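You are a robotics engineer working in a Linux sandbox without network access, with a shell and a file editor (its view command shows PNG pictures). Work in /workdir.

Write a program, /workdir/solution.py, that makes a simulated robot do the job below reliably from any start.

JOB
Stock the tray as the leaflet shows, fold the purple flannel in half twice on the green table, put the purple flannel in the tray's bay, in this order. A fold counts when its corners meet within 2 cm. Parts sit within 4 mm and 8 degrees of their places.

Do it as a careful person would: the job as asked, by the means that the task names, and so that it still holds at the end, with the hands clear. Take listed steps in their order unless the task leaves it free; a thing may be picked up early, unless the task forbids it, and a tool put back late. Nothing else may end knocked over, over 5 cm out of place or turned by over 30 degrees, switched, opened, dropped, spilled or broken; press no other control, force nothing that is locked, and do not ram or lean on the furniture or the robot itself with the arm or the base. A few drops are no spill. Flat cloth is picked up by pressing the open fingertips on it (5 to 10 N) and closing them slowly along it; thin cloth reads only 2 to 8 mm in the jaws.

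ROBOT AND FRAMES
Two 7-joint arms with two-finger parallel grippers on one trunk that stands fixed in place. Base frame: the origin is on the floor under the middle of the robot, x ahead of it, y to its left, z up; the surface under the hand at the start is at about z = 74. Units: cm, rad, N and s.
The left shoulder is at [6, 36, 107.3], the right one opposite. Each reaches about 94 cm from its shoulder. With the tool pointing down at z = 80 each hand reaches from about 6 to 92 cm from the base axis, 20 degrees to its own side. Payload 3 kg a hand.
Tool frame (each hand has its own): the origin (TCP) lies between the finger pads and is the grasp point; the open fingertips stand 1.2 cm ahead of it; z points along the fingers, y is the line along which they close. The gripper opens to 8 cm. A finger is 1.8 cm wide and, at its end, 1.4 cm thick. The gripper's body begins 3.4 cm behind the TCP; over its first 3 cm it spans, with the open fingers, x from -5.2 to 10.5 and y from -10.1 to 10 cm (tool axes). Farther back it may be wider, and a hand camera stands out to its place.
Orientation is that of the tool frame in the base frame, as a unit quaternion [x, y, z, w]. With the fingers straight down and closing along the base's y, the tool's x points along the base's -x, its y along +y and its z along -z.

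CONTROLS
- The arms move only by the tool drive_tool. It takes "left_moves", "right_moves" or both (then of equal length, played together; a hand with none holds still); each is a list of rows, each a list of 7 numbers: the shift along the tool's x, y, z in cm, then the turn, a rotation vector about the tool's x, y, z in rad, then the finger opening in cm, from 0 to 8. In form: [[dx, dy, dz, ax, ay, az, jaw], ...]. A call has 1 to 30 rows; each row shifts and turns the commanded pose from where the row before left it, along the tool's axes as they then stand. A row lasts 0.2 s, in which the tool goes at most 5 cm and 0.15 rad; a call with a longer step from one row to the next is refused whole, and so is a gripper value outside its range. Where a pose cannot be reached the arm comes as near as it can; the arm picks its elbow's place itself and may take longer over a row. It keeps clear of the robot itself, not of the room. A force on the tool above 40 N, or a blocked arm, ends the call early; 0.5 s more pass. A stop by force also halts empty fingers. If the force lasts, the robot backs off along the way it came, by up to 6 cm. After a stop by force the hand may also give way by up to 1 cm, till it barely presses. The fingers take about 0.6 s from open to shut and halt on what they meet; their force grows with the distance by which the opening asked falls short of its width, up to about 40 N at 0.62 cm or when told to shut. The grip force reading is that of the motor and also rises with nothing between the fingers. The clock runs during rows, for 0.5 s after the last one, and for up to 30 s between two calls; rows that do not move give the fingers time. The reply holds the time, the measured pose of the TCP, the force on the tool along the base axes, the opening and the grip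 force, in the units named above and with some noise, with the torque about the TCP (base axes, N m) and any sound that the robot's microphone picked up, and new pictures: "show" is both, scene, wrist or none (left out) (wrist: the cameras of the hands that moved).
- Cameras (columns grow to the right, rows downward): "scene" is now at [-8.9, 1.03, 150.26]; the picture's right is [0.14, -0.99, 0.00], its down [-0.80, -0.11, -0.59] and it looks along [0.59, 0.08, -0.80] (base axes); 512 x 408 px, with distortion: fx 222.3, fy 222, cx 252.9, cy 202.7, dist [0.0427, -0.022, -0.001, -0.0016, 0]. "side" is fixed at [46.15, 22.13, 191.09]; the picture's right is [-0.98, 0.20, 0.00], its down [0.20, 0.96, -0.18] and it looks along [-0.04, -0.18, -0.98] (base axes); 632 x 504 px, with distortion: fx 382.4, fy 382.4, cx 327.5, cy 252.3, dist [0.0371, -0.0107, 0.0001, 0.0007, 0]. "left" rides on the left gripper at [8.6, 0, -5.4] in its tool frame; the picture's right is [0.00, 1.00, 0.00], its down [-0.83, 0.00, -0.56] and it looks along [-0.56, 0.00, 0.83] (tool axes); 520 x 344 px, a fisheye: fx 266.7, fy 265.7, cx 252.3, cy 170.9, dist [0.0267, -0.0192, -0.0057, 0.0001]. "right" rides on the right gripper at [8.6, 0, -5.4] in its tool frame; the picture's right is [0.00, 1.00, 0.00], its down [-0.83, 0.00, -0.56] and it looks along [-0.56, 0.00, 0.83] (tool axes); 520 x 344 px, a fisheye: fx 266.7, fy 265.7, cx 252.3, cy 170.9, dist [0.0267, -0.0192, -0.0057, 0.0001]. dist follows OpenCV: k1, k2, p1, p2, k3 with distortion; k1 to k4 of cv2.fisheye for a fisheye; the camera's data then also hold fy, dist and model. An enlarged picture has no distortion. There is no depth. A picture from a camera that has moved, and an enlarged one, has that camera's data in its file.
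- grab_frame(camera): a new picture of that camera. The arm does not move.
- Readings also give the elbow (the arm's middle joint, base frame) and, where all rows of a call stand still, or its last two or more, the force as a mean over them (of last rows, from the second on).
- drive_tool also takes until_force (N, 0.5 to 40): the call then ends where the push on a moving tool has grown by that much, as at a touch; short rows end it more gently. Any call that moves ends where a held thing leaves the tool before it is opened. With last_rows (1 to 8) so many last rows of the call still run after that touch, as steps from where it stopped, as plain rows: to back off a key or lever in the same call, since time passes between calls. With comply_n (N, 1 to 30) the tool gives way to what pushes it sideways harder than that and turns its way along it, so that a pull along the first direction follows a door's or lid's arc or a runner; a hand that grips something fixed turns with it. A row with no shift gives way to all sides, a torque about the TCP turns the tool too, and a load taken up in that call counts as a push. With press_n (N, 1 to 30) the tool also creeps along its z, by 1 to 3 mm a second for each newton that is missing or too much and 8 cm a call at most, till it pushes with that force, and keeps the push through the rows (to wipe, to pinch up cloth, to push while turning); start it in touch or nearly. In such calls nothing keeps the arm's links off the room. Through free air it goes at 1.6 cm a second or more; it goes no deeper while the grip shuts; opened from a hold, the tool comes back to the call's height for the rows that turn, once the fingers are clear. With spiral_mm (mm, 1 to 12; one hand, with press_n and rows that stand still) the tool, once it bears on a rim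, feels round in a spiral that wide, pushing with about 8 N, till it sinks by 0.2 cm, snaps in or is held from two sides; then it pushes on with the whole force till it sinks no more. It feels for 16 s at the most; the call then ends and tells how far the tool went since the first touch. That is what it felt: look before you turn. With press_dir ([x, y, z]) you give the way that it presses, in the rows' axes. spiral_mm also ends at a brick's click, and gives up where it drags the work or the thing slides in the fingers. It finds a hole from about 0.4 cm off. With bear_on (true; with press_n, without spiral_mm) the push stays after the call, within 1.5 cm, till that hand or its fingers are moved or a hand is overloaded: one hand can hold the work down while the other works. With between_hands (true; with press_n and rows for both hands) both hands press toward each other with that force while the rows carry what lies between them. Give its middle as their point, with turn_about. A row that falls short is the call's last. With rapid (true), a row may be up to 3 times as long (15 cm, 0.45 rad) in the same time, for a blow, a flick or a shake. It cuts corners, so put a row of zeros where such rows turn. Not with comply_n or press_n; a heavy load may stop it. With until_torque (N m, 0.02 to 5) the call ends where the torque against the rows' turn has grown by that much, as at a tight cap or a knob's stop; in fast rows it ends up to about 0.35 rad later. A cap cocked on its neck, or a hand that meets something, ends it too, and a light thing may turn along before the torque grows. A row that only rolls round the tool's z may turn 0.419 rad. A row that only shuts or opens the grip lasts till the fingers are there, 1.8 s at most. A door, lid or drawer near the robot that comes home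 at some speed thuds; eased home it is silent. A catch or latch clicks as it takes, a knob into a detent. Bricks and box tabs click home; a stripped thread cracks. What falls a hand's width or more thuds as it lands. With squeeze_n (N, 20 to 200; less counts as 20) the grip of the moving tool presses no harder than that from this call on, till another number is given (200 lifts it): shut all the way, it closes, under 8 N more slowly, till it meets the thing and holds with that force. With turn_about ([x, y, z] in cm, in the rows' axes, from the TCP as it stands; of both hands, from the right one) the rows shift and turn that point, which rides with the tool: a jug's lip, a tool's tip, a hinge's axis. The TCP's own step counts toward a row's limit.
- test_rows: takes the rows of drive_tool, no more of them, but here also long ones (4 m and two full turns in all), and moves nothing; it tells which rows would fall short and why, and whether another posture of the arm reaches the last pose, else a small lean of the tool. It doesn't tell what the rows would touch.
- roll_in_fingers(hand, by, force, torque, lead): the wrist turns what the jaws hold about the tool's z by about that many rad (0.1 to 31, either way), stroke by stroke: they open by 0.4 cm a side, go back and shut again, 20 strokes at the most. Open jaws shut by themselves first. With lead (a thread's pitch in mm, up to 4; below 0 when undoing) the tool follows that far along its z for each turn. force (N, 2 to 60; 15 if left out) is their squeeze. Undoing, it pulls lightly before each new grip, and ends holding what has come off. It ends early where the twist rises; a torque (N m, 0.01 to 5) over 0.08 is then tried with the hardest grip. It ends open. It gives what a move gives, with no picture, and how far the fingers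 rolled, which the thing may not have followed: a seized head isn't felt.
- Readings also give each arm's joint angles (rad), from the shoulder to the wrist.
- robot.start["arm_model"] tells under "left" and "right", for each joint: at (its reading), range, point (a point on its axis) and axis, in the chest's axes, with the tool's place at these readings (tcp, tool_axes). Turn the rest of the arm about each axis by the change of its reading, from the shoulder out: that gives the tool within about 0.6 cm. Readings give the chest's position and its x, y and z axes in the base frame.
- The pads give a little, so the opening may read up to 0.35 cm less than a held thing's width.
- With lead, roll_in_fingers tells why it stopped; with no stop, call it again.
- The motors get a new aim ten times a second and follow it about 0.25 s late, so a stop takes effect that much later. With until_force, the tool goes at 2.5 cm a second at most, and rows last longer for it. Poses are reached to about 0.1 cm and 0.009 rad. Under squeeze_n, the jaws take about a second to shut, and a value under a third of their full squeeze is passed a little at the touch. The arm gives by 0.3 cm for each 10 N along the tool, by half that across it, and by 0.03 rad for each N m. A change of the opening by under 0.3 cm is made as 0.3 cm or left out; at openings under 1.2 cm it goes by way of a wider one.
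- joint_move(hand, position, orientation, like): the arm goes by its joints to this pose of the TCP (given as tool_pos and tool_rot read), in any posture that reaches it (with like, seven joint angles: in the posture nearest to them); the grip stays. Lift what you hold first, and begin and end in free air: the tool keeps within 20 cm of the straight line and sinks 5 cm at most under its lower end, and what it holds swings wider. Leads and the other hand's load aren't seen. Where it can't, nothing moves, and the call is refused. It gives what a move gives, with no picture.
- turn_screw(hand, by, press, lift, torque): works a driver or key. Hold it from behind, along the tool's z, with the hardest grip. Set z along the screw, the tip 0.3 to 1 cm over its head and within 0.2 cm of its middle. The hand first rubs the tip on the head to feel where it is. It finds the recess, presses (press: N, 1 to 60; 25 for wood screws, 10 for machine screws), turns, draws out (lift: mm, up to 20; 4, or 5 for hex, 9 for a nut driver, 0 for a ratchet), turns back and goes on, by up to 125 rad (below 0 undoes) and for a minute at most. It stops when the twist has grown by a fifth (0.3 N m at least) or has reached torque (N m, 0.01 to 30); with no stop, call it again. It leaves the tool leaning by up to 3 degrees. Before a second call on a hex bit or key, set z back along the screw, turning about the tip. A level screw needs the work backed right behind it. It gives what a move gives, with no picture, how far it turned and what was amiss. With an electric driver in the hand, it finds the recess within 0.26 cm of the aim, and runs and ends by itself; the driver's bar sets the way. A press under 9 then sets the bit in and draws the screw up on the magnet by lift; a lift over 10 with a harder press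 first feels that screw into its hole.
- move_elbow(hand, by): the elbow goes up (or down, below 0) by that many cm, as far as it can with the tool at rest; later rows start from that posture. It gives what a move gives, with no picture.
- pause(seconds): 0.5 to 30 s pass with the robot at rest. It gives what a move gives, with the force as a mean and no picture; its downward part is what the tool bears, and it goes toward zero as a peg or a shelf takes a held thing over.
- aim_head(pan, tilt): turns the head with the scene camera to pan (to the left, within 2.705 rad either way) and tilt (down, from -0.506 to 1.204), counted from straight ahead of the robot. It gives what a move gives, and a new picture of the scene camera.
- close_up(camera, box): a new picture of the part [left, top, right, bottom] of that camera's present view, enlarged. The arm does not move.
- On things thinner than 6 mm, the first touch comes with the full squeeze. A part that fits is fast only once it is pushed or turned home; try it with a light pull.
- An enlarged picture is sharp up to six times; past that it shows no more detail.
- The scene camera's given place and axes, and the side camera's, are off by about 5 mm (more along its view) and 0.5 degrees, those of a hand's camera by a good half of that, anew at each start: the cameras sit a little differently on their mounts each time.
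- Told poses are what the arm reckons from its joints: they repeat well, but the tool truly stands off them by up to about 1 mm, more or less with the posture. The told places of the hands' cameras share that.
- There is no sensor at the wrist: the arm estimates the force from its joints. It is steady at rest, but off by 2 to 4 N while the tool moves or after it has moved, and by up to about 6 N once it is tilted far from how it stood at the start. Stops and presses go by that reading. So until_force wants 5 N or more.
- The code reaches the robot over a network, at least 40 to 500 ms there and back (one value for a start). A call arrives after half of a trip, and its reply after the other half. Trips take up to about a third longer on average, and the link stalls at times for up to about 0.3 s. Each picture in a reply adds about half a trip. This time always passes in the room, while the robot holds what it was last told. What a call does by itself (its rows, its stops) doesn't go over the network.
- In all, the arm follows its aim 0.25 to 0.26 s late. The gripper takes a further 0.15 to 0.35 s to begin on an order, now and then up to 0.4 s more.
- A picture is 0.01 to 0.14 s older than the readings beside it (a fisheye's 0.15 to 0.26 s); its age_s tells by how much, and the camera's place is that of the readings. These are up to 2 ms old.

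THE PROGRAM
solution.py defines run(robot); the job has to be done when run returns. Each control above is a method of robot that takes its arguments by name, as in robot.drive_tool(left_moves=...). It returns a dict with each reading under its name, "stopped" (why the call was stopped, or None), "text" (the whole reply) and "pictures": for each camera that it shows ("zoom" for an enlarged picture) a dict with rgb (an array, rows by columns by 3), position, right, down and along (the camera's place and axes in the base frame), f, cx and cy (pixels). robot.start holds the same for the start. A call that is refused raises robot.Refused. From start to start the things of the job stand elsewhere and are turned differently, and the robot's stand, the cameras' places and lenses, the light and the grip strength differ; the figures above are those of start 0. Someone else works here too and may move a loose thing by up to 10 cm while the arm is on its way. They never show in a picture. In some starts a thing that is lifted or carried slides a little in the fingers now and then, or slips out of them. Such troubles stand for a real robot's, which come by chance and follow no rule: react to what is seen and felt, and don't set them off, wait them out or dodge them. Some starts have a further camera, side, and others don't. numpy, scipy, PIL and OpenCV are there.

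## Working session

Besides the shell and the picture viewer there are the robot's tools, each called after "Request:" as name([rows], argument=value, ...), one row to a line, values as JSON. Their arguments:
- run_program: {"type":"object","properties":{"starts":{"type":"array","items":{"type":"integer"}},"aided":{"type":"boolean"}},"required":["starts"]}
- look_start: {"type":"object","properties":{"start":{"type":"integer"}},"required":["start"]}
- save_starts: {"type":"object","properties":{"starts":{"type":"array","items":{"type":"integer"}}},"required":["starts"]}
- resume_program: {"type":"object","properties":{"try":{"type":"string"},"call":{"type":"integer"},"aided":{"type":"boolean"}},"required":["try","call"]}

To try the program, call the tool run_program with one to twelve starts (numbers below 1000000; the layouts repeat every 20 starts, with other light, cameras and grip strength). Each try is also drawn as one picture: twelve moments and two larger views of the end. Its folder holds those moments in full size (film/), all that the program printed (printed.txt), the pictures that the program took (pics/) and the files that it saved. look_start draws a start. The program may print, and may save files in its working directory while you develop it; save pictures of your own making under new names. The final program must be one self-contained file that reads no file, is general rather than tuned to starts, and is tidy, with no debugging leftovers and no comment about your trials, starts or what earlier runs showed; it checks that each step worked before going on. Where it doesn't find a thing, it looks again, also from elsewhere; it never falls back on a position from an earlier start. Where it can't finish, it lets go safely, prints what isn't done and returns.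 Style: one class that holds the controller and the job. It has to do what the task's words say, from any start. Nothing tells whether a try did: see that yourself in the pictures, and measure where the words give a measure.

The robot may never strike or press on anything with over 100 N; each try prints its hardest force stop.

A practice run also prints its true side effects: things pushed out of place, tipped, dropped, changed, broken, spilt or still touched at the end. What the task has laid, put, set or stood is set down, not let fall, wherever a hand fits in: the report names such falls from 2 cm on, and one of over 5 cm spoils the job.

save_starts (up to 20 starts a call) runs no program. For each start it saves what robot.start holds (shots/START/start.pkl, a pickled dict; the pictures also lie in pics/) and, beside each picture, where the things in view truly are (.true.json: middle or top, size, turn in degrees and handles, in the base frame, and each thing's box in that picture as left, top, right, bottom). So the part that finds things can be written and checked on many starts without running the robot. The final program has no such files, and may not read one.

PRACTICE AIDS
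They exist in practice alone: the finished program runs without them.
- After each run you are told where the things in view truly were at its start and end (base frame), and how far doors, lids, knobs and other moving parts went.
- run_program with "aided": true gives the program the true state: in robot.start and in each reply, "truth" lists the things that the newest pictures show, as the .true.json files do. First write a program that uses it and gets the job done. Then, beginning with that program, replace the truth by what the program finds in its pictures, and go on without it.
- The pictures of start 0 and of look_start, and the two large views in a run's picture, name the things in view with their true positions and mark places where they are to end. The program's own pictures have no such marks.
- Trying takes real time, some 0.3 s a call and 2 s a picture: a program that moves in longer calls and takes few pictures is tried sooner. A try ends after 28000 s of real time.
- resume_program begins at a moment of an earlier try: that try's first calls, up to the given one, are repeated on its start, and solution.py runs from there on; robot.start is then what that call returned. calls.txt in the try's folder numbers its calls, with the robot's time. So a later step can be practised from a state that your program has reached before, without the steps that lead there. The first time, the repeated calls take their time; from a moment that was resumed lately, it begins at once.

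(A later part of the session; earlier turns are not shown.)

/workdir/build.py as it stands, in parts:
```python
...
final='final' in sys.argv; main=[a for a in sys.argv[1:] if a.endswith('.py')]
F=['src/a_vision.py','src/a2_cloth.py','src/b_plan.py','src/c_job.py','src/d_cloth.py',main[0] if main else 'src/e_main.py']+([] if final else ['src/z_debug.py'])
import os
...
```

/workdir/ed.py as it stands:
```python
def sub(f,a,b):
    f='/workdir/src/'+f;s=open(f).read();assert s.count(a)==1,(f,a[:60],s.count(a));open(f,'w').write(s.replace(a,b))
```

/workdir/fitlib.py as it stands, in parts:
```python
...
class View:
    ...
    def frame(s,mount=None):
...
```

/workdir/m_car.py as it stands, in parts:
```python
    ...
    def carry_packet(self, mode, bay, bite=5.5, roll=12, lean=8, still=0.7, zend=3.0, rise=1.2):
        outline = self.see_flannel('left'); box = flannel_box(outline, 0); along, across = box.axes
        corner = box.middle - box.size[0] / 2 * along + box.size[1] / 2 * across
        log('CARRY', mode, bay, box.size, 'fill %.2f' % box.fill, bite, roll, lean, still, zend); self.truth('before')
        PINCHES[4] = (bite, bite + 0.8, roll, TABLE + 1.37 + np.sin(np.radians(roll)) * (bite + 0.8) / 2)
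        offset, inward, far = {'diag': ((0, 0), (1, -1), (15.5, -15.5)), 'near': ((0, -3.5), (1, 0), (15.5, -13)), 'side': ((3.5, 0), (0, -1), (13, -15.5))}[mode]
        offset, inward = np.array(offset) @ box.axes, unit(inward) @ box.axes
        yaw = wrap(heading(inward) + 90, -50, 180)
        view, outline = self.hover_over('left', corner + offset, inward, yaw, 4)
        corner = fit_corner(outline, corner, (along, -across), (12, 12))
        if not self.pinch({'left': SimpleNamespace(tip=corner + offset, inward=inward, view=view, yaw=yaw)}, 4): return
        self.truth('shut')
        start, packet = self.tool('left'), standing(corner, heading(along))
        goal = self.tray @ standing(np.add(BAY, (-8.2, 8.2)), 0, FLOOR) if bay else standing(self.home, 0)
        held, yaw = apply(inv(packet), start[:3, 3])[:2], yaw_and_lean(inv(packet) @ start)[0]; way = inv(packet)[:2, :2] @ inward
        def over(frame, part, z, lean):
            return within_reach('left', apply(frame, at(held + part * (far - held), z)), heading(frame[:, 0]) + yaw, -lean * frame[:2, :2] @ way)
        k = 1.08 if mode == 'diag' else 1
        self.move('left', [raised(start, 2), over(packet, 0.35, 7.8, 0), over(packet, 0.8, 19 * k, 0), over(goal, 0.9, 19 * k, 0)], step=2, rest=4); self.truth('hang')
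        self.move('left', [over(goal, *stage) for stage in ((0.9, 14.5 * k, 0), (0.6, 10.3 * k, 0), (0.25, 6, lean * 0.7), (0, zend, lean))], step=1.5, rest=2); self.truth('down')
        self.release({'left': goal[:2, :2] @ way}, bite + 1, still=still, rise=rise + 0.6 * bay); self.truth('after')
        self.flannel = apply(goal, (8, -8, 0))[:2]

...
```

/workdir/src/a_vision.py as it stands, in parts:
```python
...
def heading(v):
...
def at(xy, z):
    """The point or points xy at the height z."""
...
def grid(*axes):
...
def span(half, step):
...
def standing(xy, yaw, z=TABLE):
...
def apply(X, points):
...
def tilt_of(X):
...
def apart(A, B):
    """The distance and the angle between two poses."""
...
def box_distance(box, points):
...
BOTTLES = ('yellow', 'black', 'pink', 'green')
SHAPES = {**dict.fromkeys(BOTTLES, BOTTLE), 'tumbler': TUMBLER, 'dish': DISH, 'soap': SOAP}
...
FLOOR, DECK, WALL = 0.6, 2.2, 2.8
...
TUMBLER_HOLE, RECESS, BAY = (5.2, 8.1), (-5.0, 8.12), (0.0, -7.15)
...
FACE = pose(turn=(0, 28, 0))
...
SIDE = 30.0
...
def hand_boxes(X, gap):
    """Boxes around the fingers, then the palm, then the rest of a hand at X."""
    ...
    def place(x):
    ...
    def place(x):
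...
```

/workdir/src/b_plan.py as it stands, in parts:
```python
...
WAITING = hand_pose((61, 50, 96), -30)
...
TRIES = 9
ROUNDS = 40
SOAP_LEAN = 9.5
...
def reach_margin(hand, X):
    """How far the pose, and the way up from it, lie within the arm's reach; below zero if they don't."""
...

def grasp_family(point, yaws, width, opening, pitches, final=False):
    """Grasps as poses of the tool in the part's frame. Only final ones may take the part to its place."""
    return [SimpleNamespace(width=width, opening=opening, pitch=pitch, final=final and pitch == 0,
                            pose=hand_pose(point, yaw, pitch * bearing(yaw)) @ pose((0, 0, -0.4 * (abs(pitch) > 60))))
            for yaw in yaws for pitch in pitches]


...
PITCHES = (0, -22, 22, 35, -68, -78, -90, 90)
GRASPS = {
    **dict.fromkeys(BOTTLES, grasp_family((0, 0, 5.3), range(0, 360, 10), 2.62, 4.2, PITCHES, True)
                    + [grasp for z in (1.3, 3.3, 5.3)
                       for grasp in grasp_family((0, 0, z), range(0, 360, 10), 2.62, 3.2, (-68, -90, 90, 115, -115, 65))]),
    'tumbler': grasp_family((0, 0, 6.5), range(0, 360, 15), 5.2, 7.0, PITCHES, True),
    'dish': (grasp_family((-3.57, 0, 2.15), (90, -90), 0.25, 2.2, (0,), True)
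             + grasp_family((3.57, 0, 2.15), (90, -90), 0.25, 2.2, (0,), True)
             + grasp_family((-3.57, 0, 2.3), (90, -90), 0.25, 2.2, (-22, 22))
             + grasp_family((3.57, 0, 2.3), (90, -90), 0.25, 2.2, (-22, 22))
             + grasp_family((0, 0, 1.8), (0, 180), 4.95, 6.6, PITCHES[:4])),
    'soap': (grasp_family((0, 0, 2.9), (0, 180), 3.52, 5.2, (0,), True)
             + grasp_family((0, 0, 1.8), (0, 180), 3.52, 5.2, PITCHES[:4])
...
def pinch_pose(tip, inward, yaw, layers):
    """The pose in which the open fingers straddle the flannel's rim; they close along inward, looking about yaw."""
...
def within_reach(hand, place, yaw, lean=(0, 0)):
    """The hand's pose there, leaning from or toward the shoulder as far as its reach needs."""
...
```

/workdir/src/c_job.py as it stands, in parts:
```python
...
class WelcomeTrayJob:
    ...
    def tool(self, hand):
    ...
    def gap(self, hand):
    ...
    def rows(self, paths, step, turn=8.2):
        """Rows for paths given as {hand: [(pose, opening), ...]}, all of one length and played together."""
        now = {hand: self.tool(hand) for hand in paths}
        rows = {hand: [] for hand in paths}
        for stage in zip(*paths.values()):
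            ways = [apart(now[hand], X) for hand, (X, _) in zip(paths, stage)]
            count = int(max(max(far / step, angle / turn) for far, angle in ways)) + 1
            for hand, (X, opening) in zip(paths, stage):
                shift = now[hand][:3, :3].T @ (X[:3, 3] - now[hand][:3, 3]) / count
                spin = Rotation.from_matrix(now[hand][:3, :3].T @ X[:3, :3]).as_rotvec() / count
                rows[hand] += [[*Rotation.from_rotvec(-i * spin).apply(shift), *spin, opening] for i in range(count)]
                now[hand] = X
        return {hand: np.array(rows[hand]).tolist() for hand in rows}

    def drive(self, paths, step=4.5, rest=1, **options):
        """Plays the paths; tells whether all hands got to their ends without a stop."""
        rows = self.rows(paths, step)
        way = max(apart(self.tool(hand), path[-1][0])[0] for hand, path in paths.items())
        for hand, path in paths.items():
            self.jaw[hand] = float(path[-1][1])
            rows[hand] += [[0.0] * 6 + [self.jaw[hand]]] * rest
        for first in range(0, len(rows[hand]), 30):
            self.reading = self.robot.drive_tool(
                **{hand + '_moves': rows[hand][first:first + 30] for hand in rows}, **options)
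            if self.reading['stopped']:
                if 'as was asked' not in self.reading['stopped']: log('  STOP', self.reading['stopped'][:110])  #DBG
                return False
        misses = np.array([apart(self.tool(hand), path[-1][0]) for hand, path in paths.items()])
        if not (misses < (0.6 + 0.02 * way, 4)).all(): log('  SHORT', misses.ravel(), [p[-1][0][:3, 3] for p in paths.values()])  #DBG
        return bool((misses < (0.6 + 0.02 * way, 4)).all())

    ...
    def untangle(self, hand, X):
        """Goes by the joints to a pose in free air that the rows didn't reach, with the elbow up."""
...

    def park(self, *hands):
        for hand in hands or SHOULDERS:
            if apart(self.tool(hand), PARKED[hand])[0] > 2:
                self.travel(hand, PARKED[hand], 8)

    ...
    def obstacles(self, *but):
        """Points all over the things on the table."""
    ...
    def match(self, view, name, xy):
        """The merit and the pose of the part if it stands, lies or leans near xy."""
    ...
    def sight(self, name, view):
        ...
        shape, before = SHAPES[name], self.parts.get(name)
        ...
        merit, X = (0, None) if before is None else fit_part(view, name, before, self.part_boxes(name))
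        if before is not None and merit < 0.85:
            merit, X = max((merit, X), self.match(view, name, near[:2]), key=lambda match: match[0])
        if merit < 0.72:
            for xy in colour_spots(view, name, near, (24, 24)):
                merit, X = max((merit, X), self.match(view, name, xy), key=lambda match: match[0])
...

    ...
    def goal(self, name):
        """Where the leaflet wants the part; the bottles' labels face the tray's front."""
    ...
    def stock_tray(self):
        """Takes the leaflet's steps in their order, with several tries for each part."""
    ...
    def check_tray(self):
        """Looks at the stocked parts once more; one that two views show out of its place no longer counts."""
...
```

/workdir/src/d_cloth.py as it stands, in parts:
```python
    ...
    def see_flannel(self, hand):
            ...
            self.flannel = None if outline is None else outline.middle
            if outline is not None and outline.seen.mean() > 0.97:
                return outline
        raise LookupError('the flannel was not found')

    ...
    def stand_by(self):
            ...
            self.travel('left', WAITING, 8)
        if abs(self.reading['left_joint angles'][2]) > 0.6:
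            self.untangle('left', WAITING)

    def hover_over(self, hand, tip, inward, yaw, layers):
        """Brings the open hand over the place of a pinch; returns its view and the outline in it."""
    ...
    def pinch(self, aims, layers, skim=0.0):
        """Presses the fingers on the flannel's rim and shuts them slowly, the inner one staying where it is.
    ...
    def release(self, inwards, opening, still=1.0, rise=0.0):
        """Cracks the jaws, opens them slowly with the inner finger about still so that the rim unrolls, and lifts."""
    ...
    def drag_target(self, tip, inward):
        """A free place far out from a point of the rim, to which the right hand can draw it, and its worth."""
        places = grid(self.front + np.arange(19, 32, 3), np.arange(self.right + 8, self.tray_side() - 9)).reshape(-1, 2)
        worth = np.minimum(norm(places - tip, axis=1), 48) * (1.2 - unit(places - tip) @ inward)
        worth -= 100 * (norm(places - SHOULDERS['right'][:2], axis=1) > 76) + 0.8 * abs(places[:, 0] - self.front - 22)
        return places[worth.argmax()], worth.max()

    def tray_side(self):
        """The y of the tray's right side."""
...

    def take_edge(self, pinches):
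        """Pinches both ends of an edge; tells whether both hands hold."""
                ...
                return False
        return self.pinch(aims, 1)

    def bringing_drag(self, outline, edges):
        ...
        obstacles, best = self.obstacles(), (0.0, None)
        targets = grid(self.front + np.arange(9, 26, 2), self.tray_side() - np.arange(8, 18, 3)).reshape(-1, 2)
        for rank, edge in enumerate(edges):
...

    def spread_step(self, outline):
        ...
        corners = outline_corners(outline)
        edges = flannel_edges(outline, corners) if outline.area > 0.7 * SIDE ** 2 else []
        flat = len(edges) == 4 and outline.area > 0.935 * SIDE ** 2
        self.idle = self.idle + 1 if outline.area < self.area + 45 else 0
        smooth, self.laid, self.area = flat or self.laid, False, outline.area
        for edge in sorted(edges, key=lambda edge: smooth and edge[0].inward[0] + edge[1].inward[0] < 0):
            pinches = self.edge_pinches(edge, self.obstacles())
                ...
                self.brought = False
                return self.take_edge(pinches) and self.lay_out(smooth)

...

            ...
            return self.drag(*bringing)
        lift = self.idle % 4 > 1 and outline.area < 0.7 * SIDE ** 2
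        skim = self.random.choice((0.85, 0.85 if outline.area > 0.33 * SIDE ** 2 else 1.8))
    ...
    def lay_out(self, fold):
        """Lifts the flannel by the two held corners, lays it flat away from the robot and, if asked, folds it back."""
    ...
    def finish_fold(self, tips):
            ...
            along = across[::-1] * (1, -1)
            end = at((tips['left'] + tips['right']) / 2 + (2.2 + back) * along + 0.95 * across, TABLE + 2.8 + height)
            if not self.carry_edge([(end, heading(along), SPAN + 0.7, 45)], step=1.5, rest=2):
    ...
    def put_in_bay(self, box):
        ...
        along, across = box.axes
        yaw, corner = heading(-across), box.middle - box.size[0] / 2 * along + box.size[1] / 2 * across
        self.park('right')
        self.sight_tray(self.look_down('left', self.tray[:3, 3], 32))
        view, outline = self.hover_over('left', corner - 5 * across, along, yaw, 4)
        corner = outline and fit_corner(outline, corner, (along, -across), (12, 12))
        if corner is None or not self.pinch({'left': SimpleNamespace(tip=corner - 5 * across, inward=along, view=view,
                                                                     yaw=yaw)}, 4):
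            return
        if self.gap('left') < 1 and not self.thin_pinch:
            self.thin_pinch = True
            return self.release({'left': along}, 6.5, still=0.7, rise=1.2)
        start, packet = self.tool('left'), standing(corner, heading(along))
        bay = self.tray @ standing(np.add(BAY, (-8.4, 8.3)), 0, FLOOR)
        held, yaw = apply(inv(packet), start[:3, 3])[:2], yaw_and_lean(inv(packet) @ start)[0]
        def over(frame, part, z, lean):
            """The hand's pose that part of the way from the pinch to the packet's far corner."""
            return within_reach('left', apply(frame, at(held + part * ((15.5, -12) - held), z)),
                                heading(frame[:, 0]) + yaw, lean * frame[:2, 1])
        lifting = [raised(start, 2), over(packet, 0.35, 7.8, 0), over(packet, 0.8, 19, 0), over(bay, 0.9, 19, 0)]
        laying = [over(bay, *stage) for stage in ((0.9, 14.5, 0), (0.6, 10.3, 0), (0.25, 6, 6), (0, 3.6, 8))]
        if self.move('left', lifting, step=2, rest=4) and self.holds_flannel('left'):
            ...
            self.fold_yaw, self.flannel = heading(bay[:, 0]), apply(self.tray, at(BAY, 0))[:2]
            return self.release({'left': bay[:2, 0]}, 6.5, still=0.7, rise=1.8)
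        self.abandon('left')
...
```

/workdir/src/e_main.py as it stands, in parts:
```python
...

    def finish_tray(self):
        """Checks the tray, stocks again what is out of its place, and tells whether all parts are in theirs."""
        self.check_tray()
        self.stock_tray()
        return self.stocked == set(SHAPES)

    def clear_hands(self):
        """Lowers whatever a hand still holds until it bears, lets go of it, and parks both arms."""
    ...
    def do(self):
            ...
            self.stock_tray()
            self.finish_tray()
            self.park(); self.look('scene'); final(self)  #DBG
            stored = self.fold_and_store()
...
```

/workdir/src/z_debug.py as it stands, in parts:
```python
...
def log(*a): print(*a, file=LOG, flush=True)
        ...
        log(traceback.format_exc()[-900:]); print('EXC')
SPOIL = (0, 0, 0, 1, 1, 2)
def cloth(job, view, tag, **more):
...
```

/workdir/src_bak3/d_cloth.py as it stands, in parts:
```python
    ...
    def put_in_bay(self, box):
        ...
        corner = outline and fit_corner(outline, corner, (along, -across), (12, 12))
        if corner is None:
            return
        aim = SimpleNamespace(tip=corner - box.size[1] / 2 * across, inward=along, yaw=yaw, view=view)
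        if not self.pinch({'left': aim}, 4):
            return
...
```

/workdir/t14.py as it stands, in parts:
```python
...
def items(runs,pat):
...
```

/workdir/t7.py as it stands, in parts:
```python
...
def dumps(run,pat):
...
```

```bash
cd /workdir; cat > /tmp/e1.py <<'E'
import sys;sys.path.insert(0,'/workdir')
from ed import sub
# --- dish grasps
sub('b_plan.py','''def grasp_family(point, yaws, width, opening, pitches, final=False):
    """Grasps as poses of the tool in the part's frame. Only final ones may take the part to its place."""
    return [SimpleNamespace(width=width, opening=opening, pitch=pitch, final=final and pitch == 0,''','''def grasp_family(point, yaws, width, opening, pitches, final=None):
    """Grasps as poses of the tool in the part's frame. Only those with the final pitch take the part to its place."""
    return [SimpleNamespace(width=width, opening=opening, pitch=pitch, final=pitch == final,''')
sub('b_plan.py','2.62, 4.2, PITCHES, True)','2.62, 4.2, PITCHES, 0)')
sub('b_plan.py','5.2, 7.0, PITCHES, True)','5.2, 7.0, PITCHES, 0)')
sub('b_plan.py','''    'dish': (grasp_family((-3.57, 0, 2.15), (90, -90), 0.25, 2.2, (0,), True)
             + grasp_family((3.57, 0, 2.15), (90, -90), 0.25, 2.2, (0,), True)
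             + grasp_family((-3.57, 0, 2.3), (90, -90), 0.25, 2.2, (-22, 22))
             + grasp_family((3.57, 0, 2.3), (90, -90), 0.25, 2.2, (-22, 22))
             + grasp_family((0, 0, 1.8), (0, 180), 4.95, 6.6, PITCHES[:4])),
    'soap': (grasp_family((0, 0, 2.9), (0, 180), 3.52, 5.2, (0,), True)''','''    'dish': ([grasp for x in (-3.57, 3.57) for z, pitch, final in ((2.15, 0, 0), (2.42, -24, -24), (2.3, 22, None))
              for grasp in grasp_family((x, 0, z), (90, -90), 0.25, 2.2, (pitch,), final)]
             + grasp_family((0, 0, 1.8), (0, 180), 4.95, 6.6, PITCHES[:4])),
    'soap': (grasp_family((0, 0, 2.9), (0, 180), 3.52, 5.2, (0,), 0)''')
sub('b_plan.py','ROUNDS = 40','ROUNDS = 100')
# --- sight
sub('c_job.py','''        if before is not None and merit < 0.85:
            merit, X = max((merit, X), self.match(view, name, near[:2]), key=lambda match: match[0])
        if merit < 0.72:
''','''        seated = merit > 0.65 and apart(X, self.goal(name))[0] < 0.6
        if before is not None and merit < 0.85 and not seated:
            merit, X = max((merit, X), self.match(view, name, near[:2]), key=lambda match: match[0])
        if merit < 0.72 and not seated:
''')
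sub('c_job.py','''*spin, opening] for i in range(count)]''','''*spin, opening] for i in range(count)]''')
sub('c_job.py','''            for hand, (X, opening) in zip(paths, stage):
                shift =''','''            for hand, (X, opening) in zip(paths, stage):
                self.jaw[hand] = opening = float(np.clip(opening, 0, 8))
                shift =''')
sub('c_job.py','''        for hand, path in paths.items():
            self.jaw[hand] = float(path[-1][1])
            rows[hand] +=''','''        for hand in paths:
            rows[hand] +=''')
sub('c_job.py','''        """Rows for paths given as {hand: [(pose, opening), ...]}, all of one length and played together."""''','''        """Rows for paths given as {hand: [(pose, opening), ...]}, all of one length; notes the last openings."""''')
sub('c_job.py','''    def park(self, *hands):''','''    def raise_elbow(self, hand):
        """Brings the elbow, which drifts aside over many moves, back over the arm."""
        if abs(self.reading[hand + '_joint angles'][2]) > 0.5:
            before = self.reading[hand + '_joint angles'], self.reading[hand + '_elbow']  #DBG
            self.reading = self.robot.move_elbow(hand=hand, by=30)
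            log('  elbow', hand, *before, self.reading[hand + '_joint angles'], self.reading[hand + '_elbow'])  #DBG
        if abs(self.reading[hand + '_joint angles'][2]) > 0.8:
            self.untangle(hand, self.tool(hand))

    def park(self, *hands):''')
sub('d_cloth.py','''        if abs(self.reading['left_joint angles'][2]) > 0.6:
            self.untangle('left', WAITING)
''','''        self.raise_elbow('left')
''')
sub('d_cloth.py','''            if outline is not None and outline.seen.mean() > 0.97:
                return outline''','''            if outline is not None and outline.seen.mean() > 0.97:
                self.raise_elbow(hand)
                return outline''')
# --- spreading
sub('d_cloth.py','''        places = grid(self.front + np.arange(19, 32, 3), np.arange(self.right + 8, self.tray_side() - 9)).reshape(-1, 2)''',
'''        lane = max(self.front + 21, 55)
        places = grid(lane + span(6, 3), np.arange(self.right + 8, self.tray_side() - 9)).reshape(-1, 2)''')
sub('d_cloth.py','0.8 * abs(places[:, 0] - self.front - 22)','0.8 * abs(places[:, 0] - lane)')
sub('d_cloth.py','''        targets = grid(self.front + np.arange(9, 26, 2), self.tray_side() - np.arange(8, 18, 3)).reshape(-1, 2)''',
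'''        targets = grid(np.arange(max(self.front + 9, 37), max(self.front + 26, 63), 2.5),
                       self.tray_side() - np.arange(8, 18, 3)).reshape(-1, 2)''')
sub('d_cloth.py','''if outline.area > 0.7 * SIDE ** 2 else []''','''if outline.area > 0.45 * SIDE ** 2 else []''')
sub('d_cloth.py','''        smooth, self.laid, self.area = flat or self.laid, False, outline.area
''','''        smooth, self.laid, self.area = flat or self.laid and outline.area > 0.7 * SIDE ** 2, False, outline.area
''')
sub('d_cloth.py','''                return self.take_edge(pinches) and self.lay_out(smooth)''','''                doubled = outline.area < 0.58 * SIDE ** 2 and len(edges) > 1
                return self.take_edge(pinches, 0.85 * doubled) and self.lay_out(smooth)''')
sub('d_cloth.py','''    def take_edge(self, pinches):''','''    def take_edge(self, pinches, skim):''')
sub('d_cloth.py','''        return self.pinch(aims, 1)
''','''        return self.pinch(aims, 1, skim)
''')
sub('d_cloth.py','''        lift = self.idle % 4 > 1 and outline.area < 0.7 * SIDE ** 2''','''        lift = self.idle % 4 > (1 if outline.area < 0.55 * SIDE ** 2 else 2) and outline.area < 0.7 * SIDE ** 2''')
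sub('d_cloth.py','+ 0.95 * across','+ 0.3 * across')
# --- carry
sub('d_cloth.py','''        yaw, corner = heading(-across), box.middle''','''        yaw, corner = heading(along), box.middle''')
sub('d_cloth.py','''self.hover_over('left', corner - 5 * across, along, yaw, 4)''','''self.hover_over('left', corner + 3.5 * along, -across, yaw, 4)''')
sub('d_cloth.py','''        if corner is None or not self.pinch({'left': SimpleNamespace(tip=corner - 5 * across, inward=along, view=view,
                                                                     yaw=yaw)}, 4):
            return''','''        if corner is None:
            return
        if not self.pinch({'left': SimpleNamespace(tip=corner + 3.5 * along, inward=-across, view=view, yaw=yaw)}, 4):
            return''')
sub('d_cloth.py','''        if self.gap('left') < 1 and not self.thin_pinch:
            self.thin_pinch = True
            return self.release({'left': along}, 6.5, still=0.7, rise=1.2)''','''        if self.gap('left') < 1.05 and not self.thin_pinch:
            self.thin_pinch = True
            return self.release({'left': -across}, 6.5, still=0.7, rise=1.2)''')
sub('d_cloth.py','np.add(BAY, (-8.4, 8.3))','np.add(BAY, (-8.2, 8.2))')
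sub('d_cloth.py','((15.5, -12) - held)','((13, -15.5) - held)')
sub('d_cloth.py','(0.25, 6, 6), (0, 3.6, 8))','(0.25, 6, 5.6), (0, 3.2, 8))')
sub('d_cloth.py',"self.release({'left': bay[:2, 0]}, 6.5","self.release({'left': -bay[:2, 1]}, 6.5")
# --- main
sub('e_main.py','''    def finish_tray(self):
        """Checks the tray, stocks again what is out of its place, and tells whether all parts are in theirs."""
        self.check_tray()
        self.stock_tray()
        return self.stocked == set(SHAPES)

''','')
sub('e_main.py','''            self.stock_tray()
            self.finish_tray()
''','''            self.stock_tray()
            self.check_tray()
            self.stock_tray()
''')
sub('e_main.py','''            self.finish_tray()
''','''            self.check_tray()
''')
sub('z_debug.py','SPOIL = (0, 0, 0, 1, 1, 2)','SPOIL = (0,)')
E
python3 /tmp/e1.py; python3 build.py; python3 t27.py; grep -n "def hand_boxes" -A22 src/a_vision.py
```

```text
1954 lines
75 tray [55.5  11.97 74.  ] 0.22386223517765474 {'yellow': [-8.1, 15.1, 0.6], 'black': [-2.7, 15.1, 0.6], 'pink': [2.7, 15.1, 0.6], 'green': [8.1, 15.1, 0.6], 'tumbler': [5.2, 8.1, 0.6], 'soap': [-1.2, -24.5, 0.0], 'dish': [-0.0, -7.2, 0.6]}
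  yaw 90 [46.89 20.05 76.75] reach -1.3 [0.15 0.15 1.95 1.95 3.15 3.15 0.92 0.48 3.35] inf
  yaw -90 [46.89 20.05 76.75] reach 13.1 [0.15 0.15 1.95 1.95 3.15 3.15 0.92 0.48 0.  ] inf
  yaw 90 [46.89 20.05 77.02] reach -1.3 [0.33 0.33 1.77 1.77 2.   1.82 0.   0.   2.92] inf
  yaw -90 [46.89 20.05 77.02] reach 17.1 [0.23 0.23 1.74 1.74 2.84 2.84 0.92 1.21 0.61] 4.87295982498465
  yaw 90 [54.03 20.08 76.75] reach -0.7 [0.15 0.   1.95 1.15 3.12 0.66 0.   0.   0.  ] inf
  yaw -90 [54.03 20.08 76.75] reach 19.8 [0.   0.15 1.15 1.95 0.66 3.12 0.   0.   0.  ] inf
  yaw 90 [54.03 20.08 77.02] reach -0.7 [0.33 0.   1.77 1.   1.82 0.66 0.   0.   0.  ] inf
  yaw -90 [54.03 20.08 77.02] reach 23.3 [0.   0.23 0.94 1.74 0.66 2.84 0.   0.   0.  ] inf
80 tray [55.42 17.   74.  ] 0.4265401743466829 {'soap': [-15.1, -36.8, 0.0], 'yellow': [-8.1, 15.1, 0.6], 'pink': [2.7, 15.1, 0.6], 'green': [8.1, 15.1, 0.6], 'black': [-2.7, 15.1, 0.6], 'tumbler': [5.2, 8.1, 0.6], 'dish': [-0.1, -7.2, 0.6]}
  yaw 90 [46.79 25.06 76.75] reach -0.1 [0.15 0.15 1.95 1.95 3.15 3.15 0.92 0.48 3.35] inf
  yaw -90 [46.79 25.06 76.75] reach 11.4 [0.15 0.15 1.95 1.95 3.15 3.15 0.92 0.48 0.  ] inf
  yaw 90 [46.79 25.06 77.02] reach -0.1 [0.33 0.33 1.77 1.77 2.   1.82 0.   0.   2.92] inf
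  yaw -90 [46.79 25.06 77.02] reach 14.6 [0.23 0.23 1.74 1.74 2.84 2.84 0.92 1.21 0.61] 4.881798980372902
  yaw 90 [53.93 25.11 76.75] reach 0.4 [0.15 0.   1.95 1.15 3.12 0.66 0.   0.   0.  ] inf
  yaw -90 [53.93 25.11 76.75] reach 18.4 [0.   0.15 1.15 1.95 0.66 3.12 0.   0.   0.  ] inf
  yaw 90 [53.93 25.11 77.02] reach 0.4 [0.33 0.   1.77 1.   1.82 0.66 0.   0.   0.  ] inf
  yaw -90 [53.93 25.11 77.02] reach 21.1 [0.   0.23 0.94 1.74 0.66 2.84 0.   0.   0.  ] inf
76 tray [50.47 27.06 74.  ] 0.22874698142596886 {'soap': [-18.8, -25.4, 0.0], 'black': [-2.7, 15.1, 0.6], 'pink': [2.7, 15.1, 0.6], 'yellow': [-8.1, 15.1, 0.6], 'green': [8.1, 15.1, 0.6], 'tumbler': [5.2, 8.1, 0.6], 'dish': [-0.1, -7.2, 0.6]}
  yaw 90 [41.87 35.15 76.75] reach 2.7 [0.15 0.15 1.95 1.95 3.15 3.15 0.92 0.48 3.35] 7.569088021404179
  yaw -90 [41.87 35.15 76.75] reach 5.1 [0.15 0.15 1.95 1.95 3.15 3.15 0.92 0.48 0.  ] inf
  yaw 90 [41.87 35.15 77.02] reach 2.7 [0.33 0.33 1.77 1.77 2.   1.82 0.   0.   2.92] inf
  yaw -90 [41.87 35.15 77.02] reach 6.3 [0.23 0.23 1.74 1.74 2.84 2.84 0.92 1.21 0.61] 4.953870591162584
  yaw 90 [49.01 35.18 76.75] reach 2.7 [0.15 0.   1.95 1.15 3.12 0.66 0.   0.   0.  ] inf
  yaw -90 [49.01 35.18 76.75] reach 12.2 [0.   0.15 1.15 1.95 0.66 3.12 0.   0.   0.  ] inf
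  yaw 90 [49.01 35.18 77.02] reach 2.7 [0.33 0.   1.77 1.   1.82 0.66 0.   0.   0.  ] inf
  yaw -90 [49.01 35.18 77.02] reach 13.3 [0.   0.23 0.94 1.74 0.66 2.84 0.   0.   0.  ] inf
203:def hand_boxes(X, gap):
204-    """Boxes around the fingers, then the palm, then the rest of a hand at X."""
205-    boxes = []
206-    for wide, thick, near, far in ((0.95, 1.5, -0.6, 1.2), (1.05, 2.1, -1.8, -0.6), (1.1, 2.7, -3.4, -1.8)):
207-        boxes.append((X, (-wide, gap / 2, near), (wide, gap / 2 + thick, far)))
208-        boxes.append((X, (-wide, -gap / 2 - thick, near), (wide, -gap / 2, far)))
209-    return boxes + [(X, (-3.2, -10.2, -12), (3.2, 10.2, -3.4)), (X, (-5.2, -5, -22), (5.2, 5, -3.4)),
210-                    (X, (0, -5, -12), (10.5, 5, -3.4))]
211-
212-
213-# ---------------------------------------------------------------- pictures
214-
215-def log_colour(rgb):
216-    level = np.log(np.asarray(rgb, np.float32) + 6)
217-    return np.stack([level[..., 0] - level[..., 1], level[..., 2] - level[..., 1], level.max(-1)], -1)
218-
219-
220-def relative_colour(view):
221-    """The picture's colours relative to that of the green table, which takes the camera's cast out."""
222-    colour = log_colour(cv2.GaussianBlur(view.rgb, (0, 0), 0.6))
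223-    points = at(grid(np.arange(35, 100), np.arange(-70, 60)), TABLE)
224-    on_table = sample(colour, project(view, points))[in_sight(view, points)]
225-    table = TABLE_COLOUR
```

```bash
cd /workdir; cat > t30.py <<'E'
from t7 import *
f,l,d=list(dumps('runs/030_start83','see'))[-1];j=d['job'];j.leaflet=d['boxes'][-1][0]@inv(FACE);j.order=sorted(BOTTLES,key=lambda n:j.parts[n][0,3])
L0=inv(j.tray)@j.leaflet;print('leaflet in tray frame',L0[:3,3],heading(L0[:,0]))
for tx,ty in ((50.4,12),(50.4,32),(60,22),(70.4,12),(70.4,32)):
    j.tray=standing((tx,ty),0);j.leaflet=j.tray@L0;j.parts={n:j.goal(n) for n in SHAPES};ob=j.obstacles()
    X0=pinch_pose(np.array([3.5,0]),np.array([0,-1]),0,4);held=X0[:2,3]+(0,-2.95)
    bay=j.tray@standing(np.add(BAY,(-8.2,8.2)),0,FLOOR)
    out=[]
    for part,z,lean,gap,dy in ((0.9,19,0,1.3,0),(0.9,14.5,0,1.3,0),(0.6,10.3,0,1.3,0),(0.25,6,5.6,1.3,0),(0,3.2,8,1.3,0),(0,5,8,6.5,1.5)):
        X=within_reach('left',apply(bay,at(held+part*((13,-15.5)-held)+(0,dy),z)),0,lean*bay[:2,1])
        out.append('%.1f/%.1f(%.0f)'%(min(box_distance(b,ob).min() for b in hand_boxes(X,gap)),reach_margin('left',X),180-tilt_of(X)))
    print(tx,ty,held,*out)
E
python3 t30.py
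```

```text
leaflet in tray frame [24.65  4.69  0.  ] 6.633774939640718
50.4 12 [ 3.5 -5.3] 15.8/13.4(0) 11.4/13.4(0) 8.0/13.6(0) 4.7/13.8(6) 3.7/13.9(8) 2.6/14.2(8)
50.4 32 [ 3.5 -5.3] 15.8/17.0(0) 11.4/17.0(0) 8.0/16.8(0) 4.7/13.2(6) 3.7/10.4(8) 2.6/10.1(8)
60 22 [ 3.5 -5.3] 15.8/14.6(0) 11.4/15.0(0) 8.0/16.2(0) 4.7/16.6(6) 3.7/16.9(8) 2.6/17.2(8)
70.4 12 [ 3.5 -5.3] 15.8/2.4(4) 11.4/2.7(4) 8.0/5.2(0) 4.7/8.6(6) 3.7/11.1(8) 2.6/12.1(8)
70.4 32 [ 3.5 -5.3] 15.8/8.3(0) 11.4/8.6(0) 8.0/12.1(0) 4.7/15.4(6) 3.7/17.6(8) 2.6/18.2(8)
```

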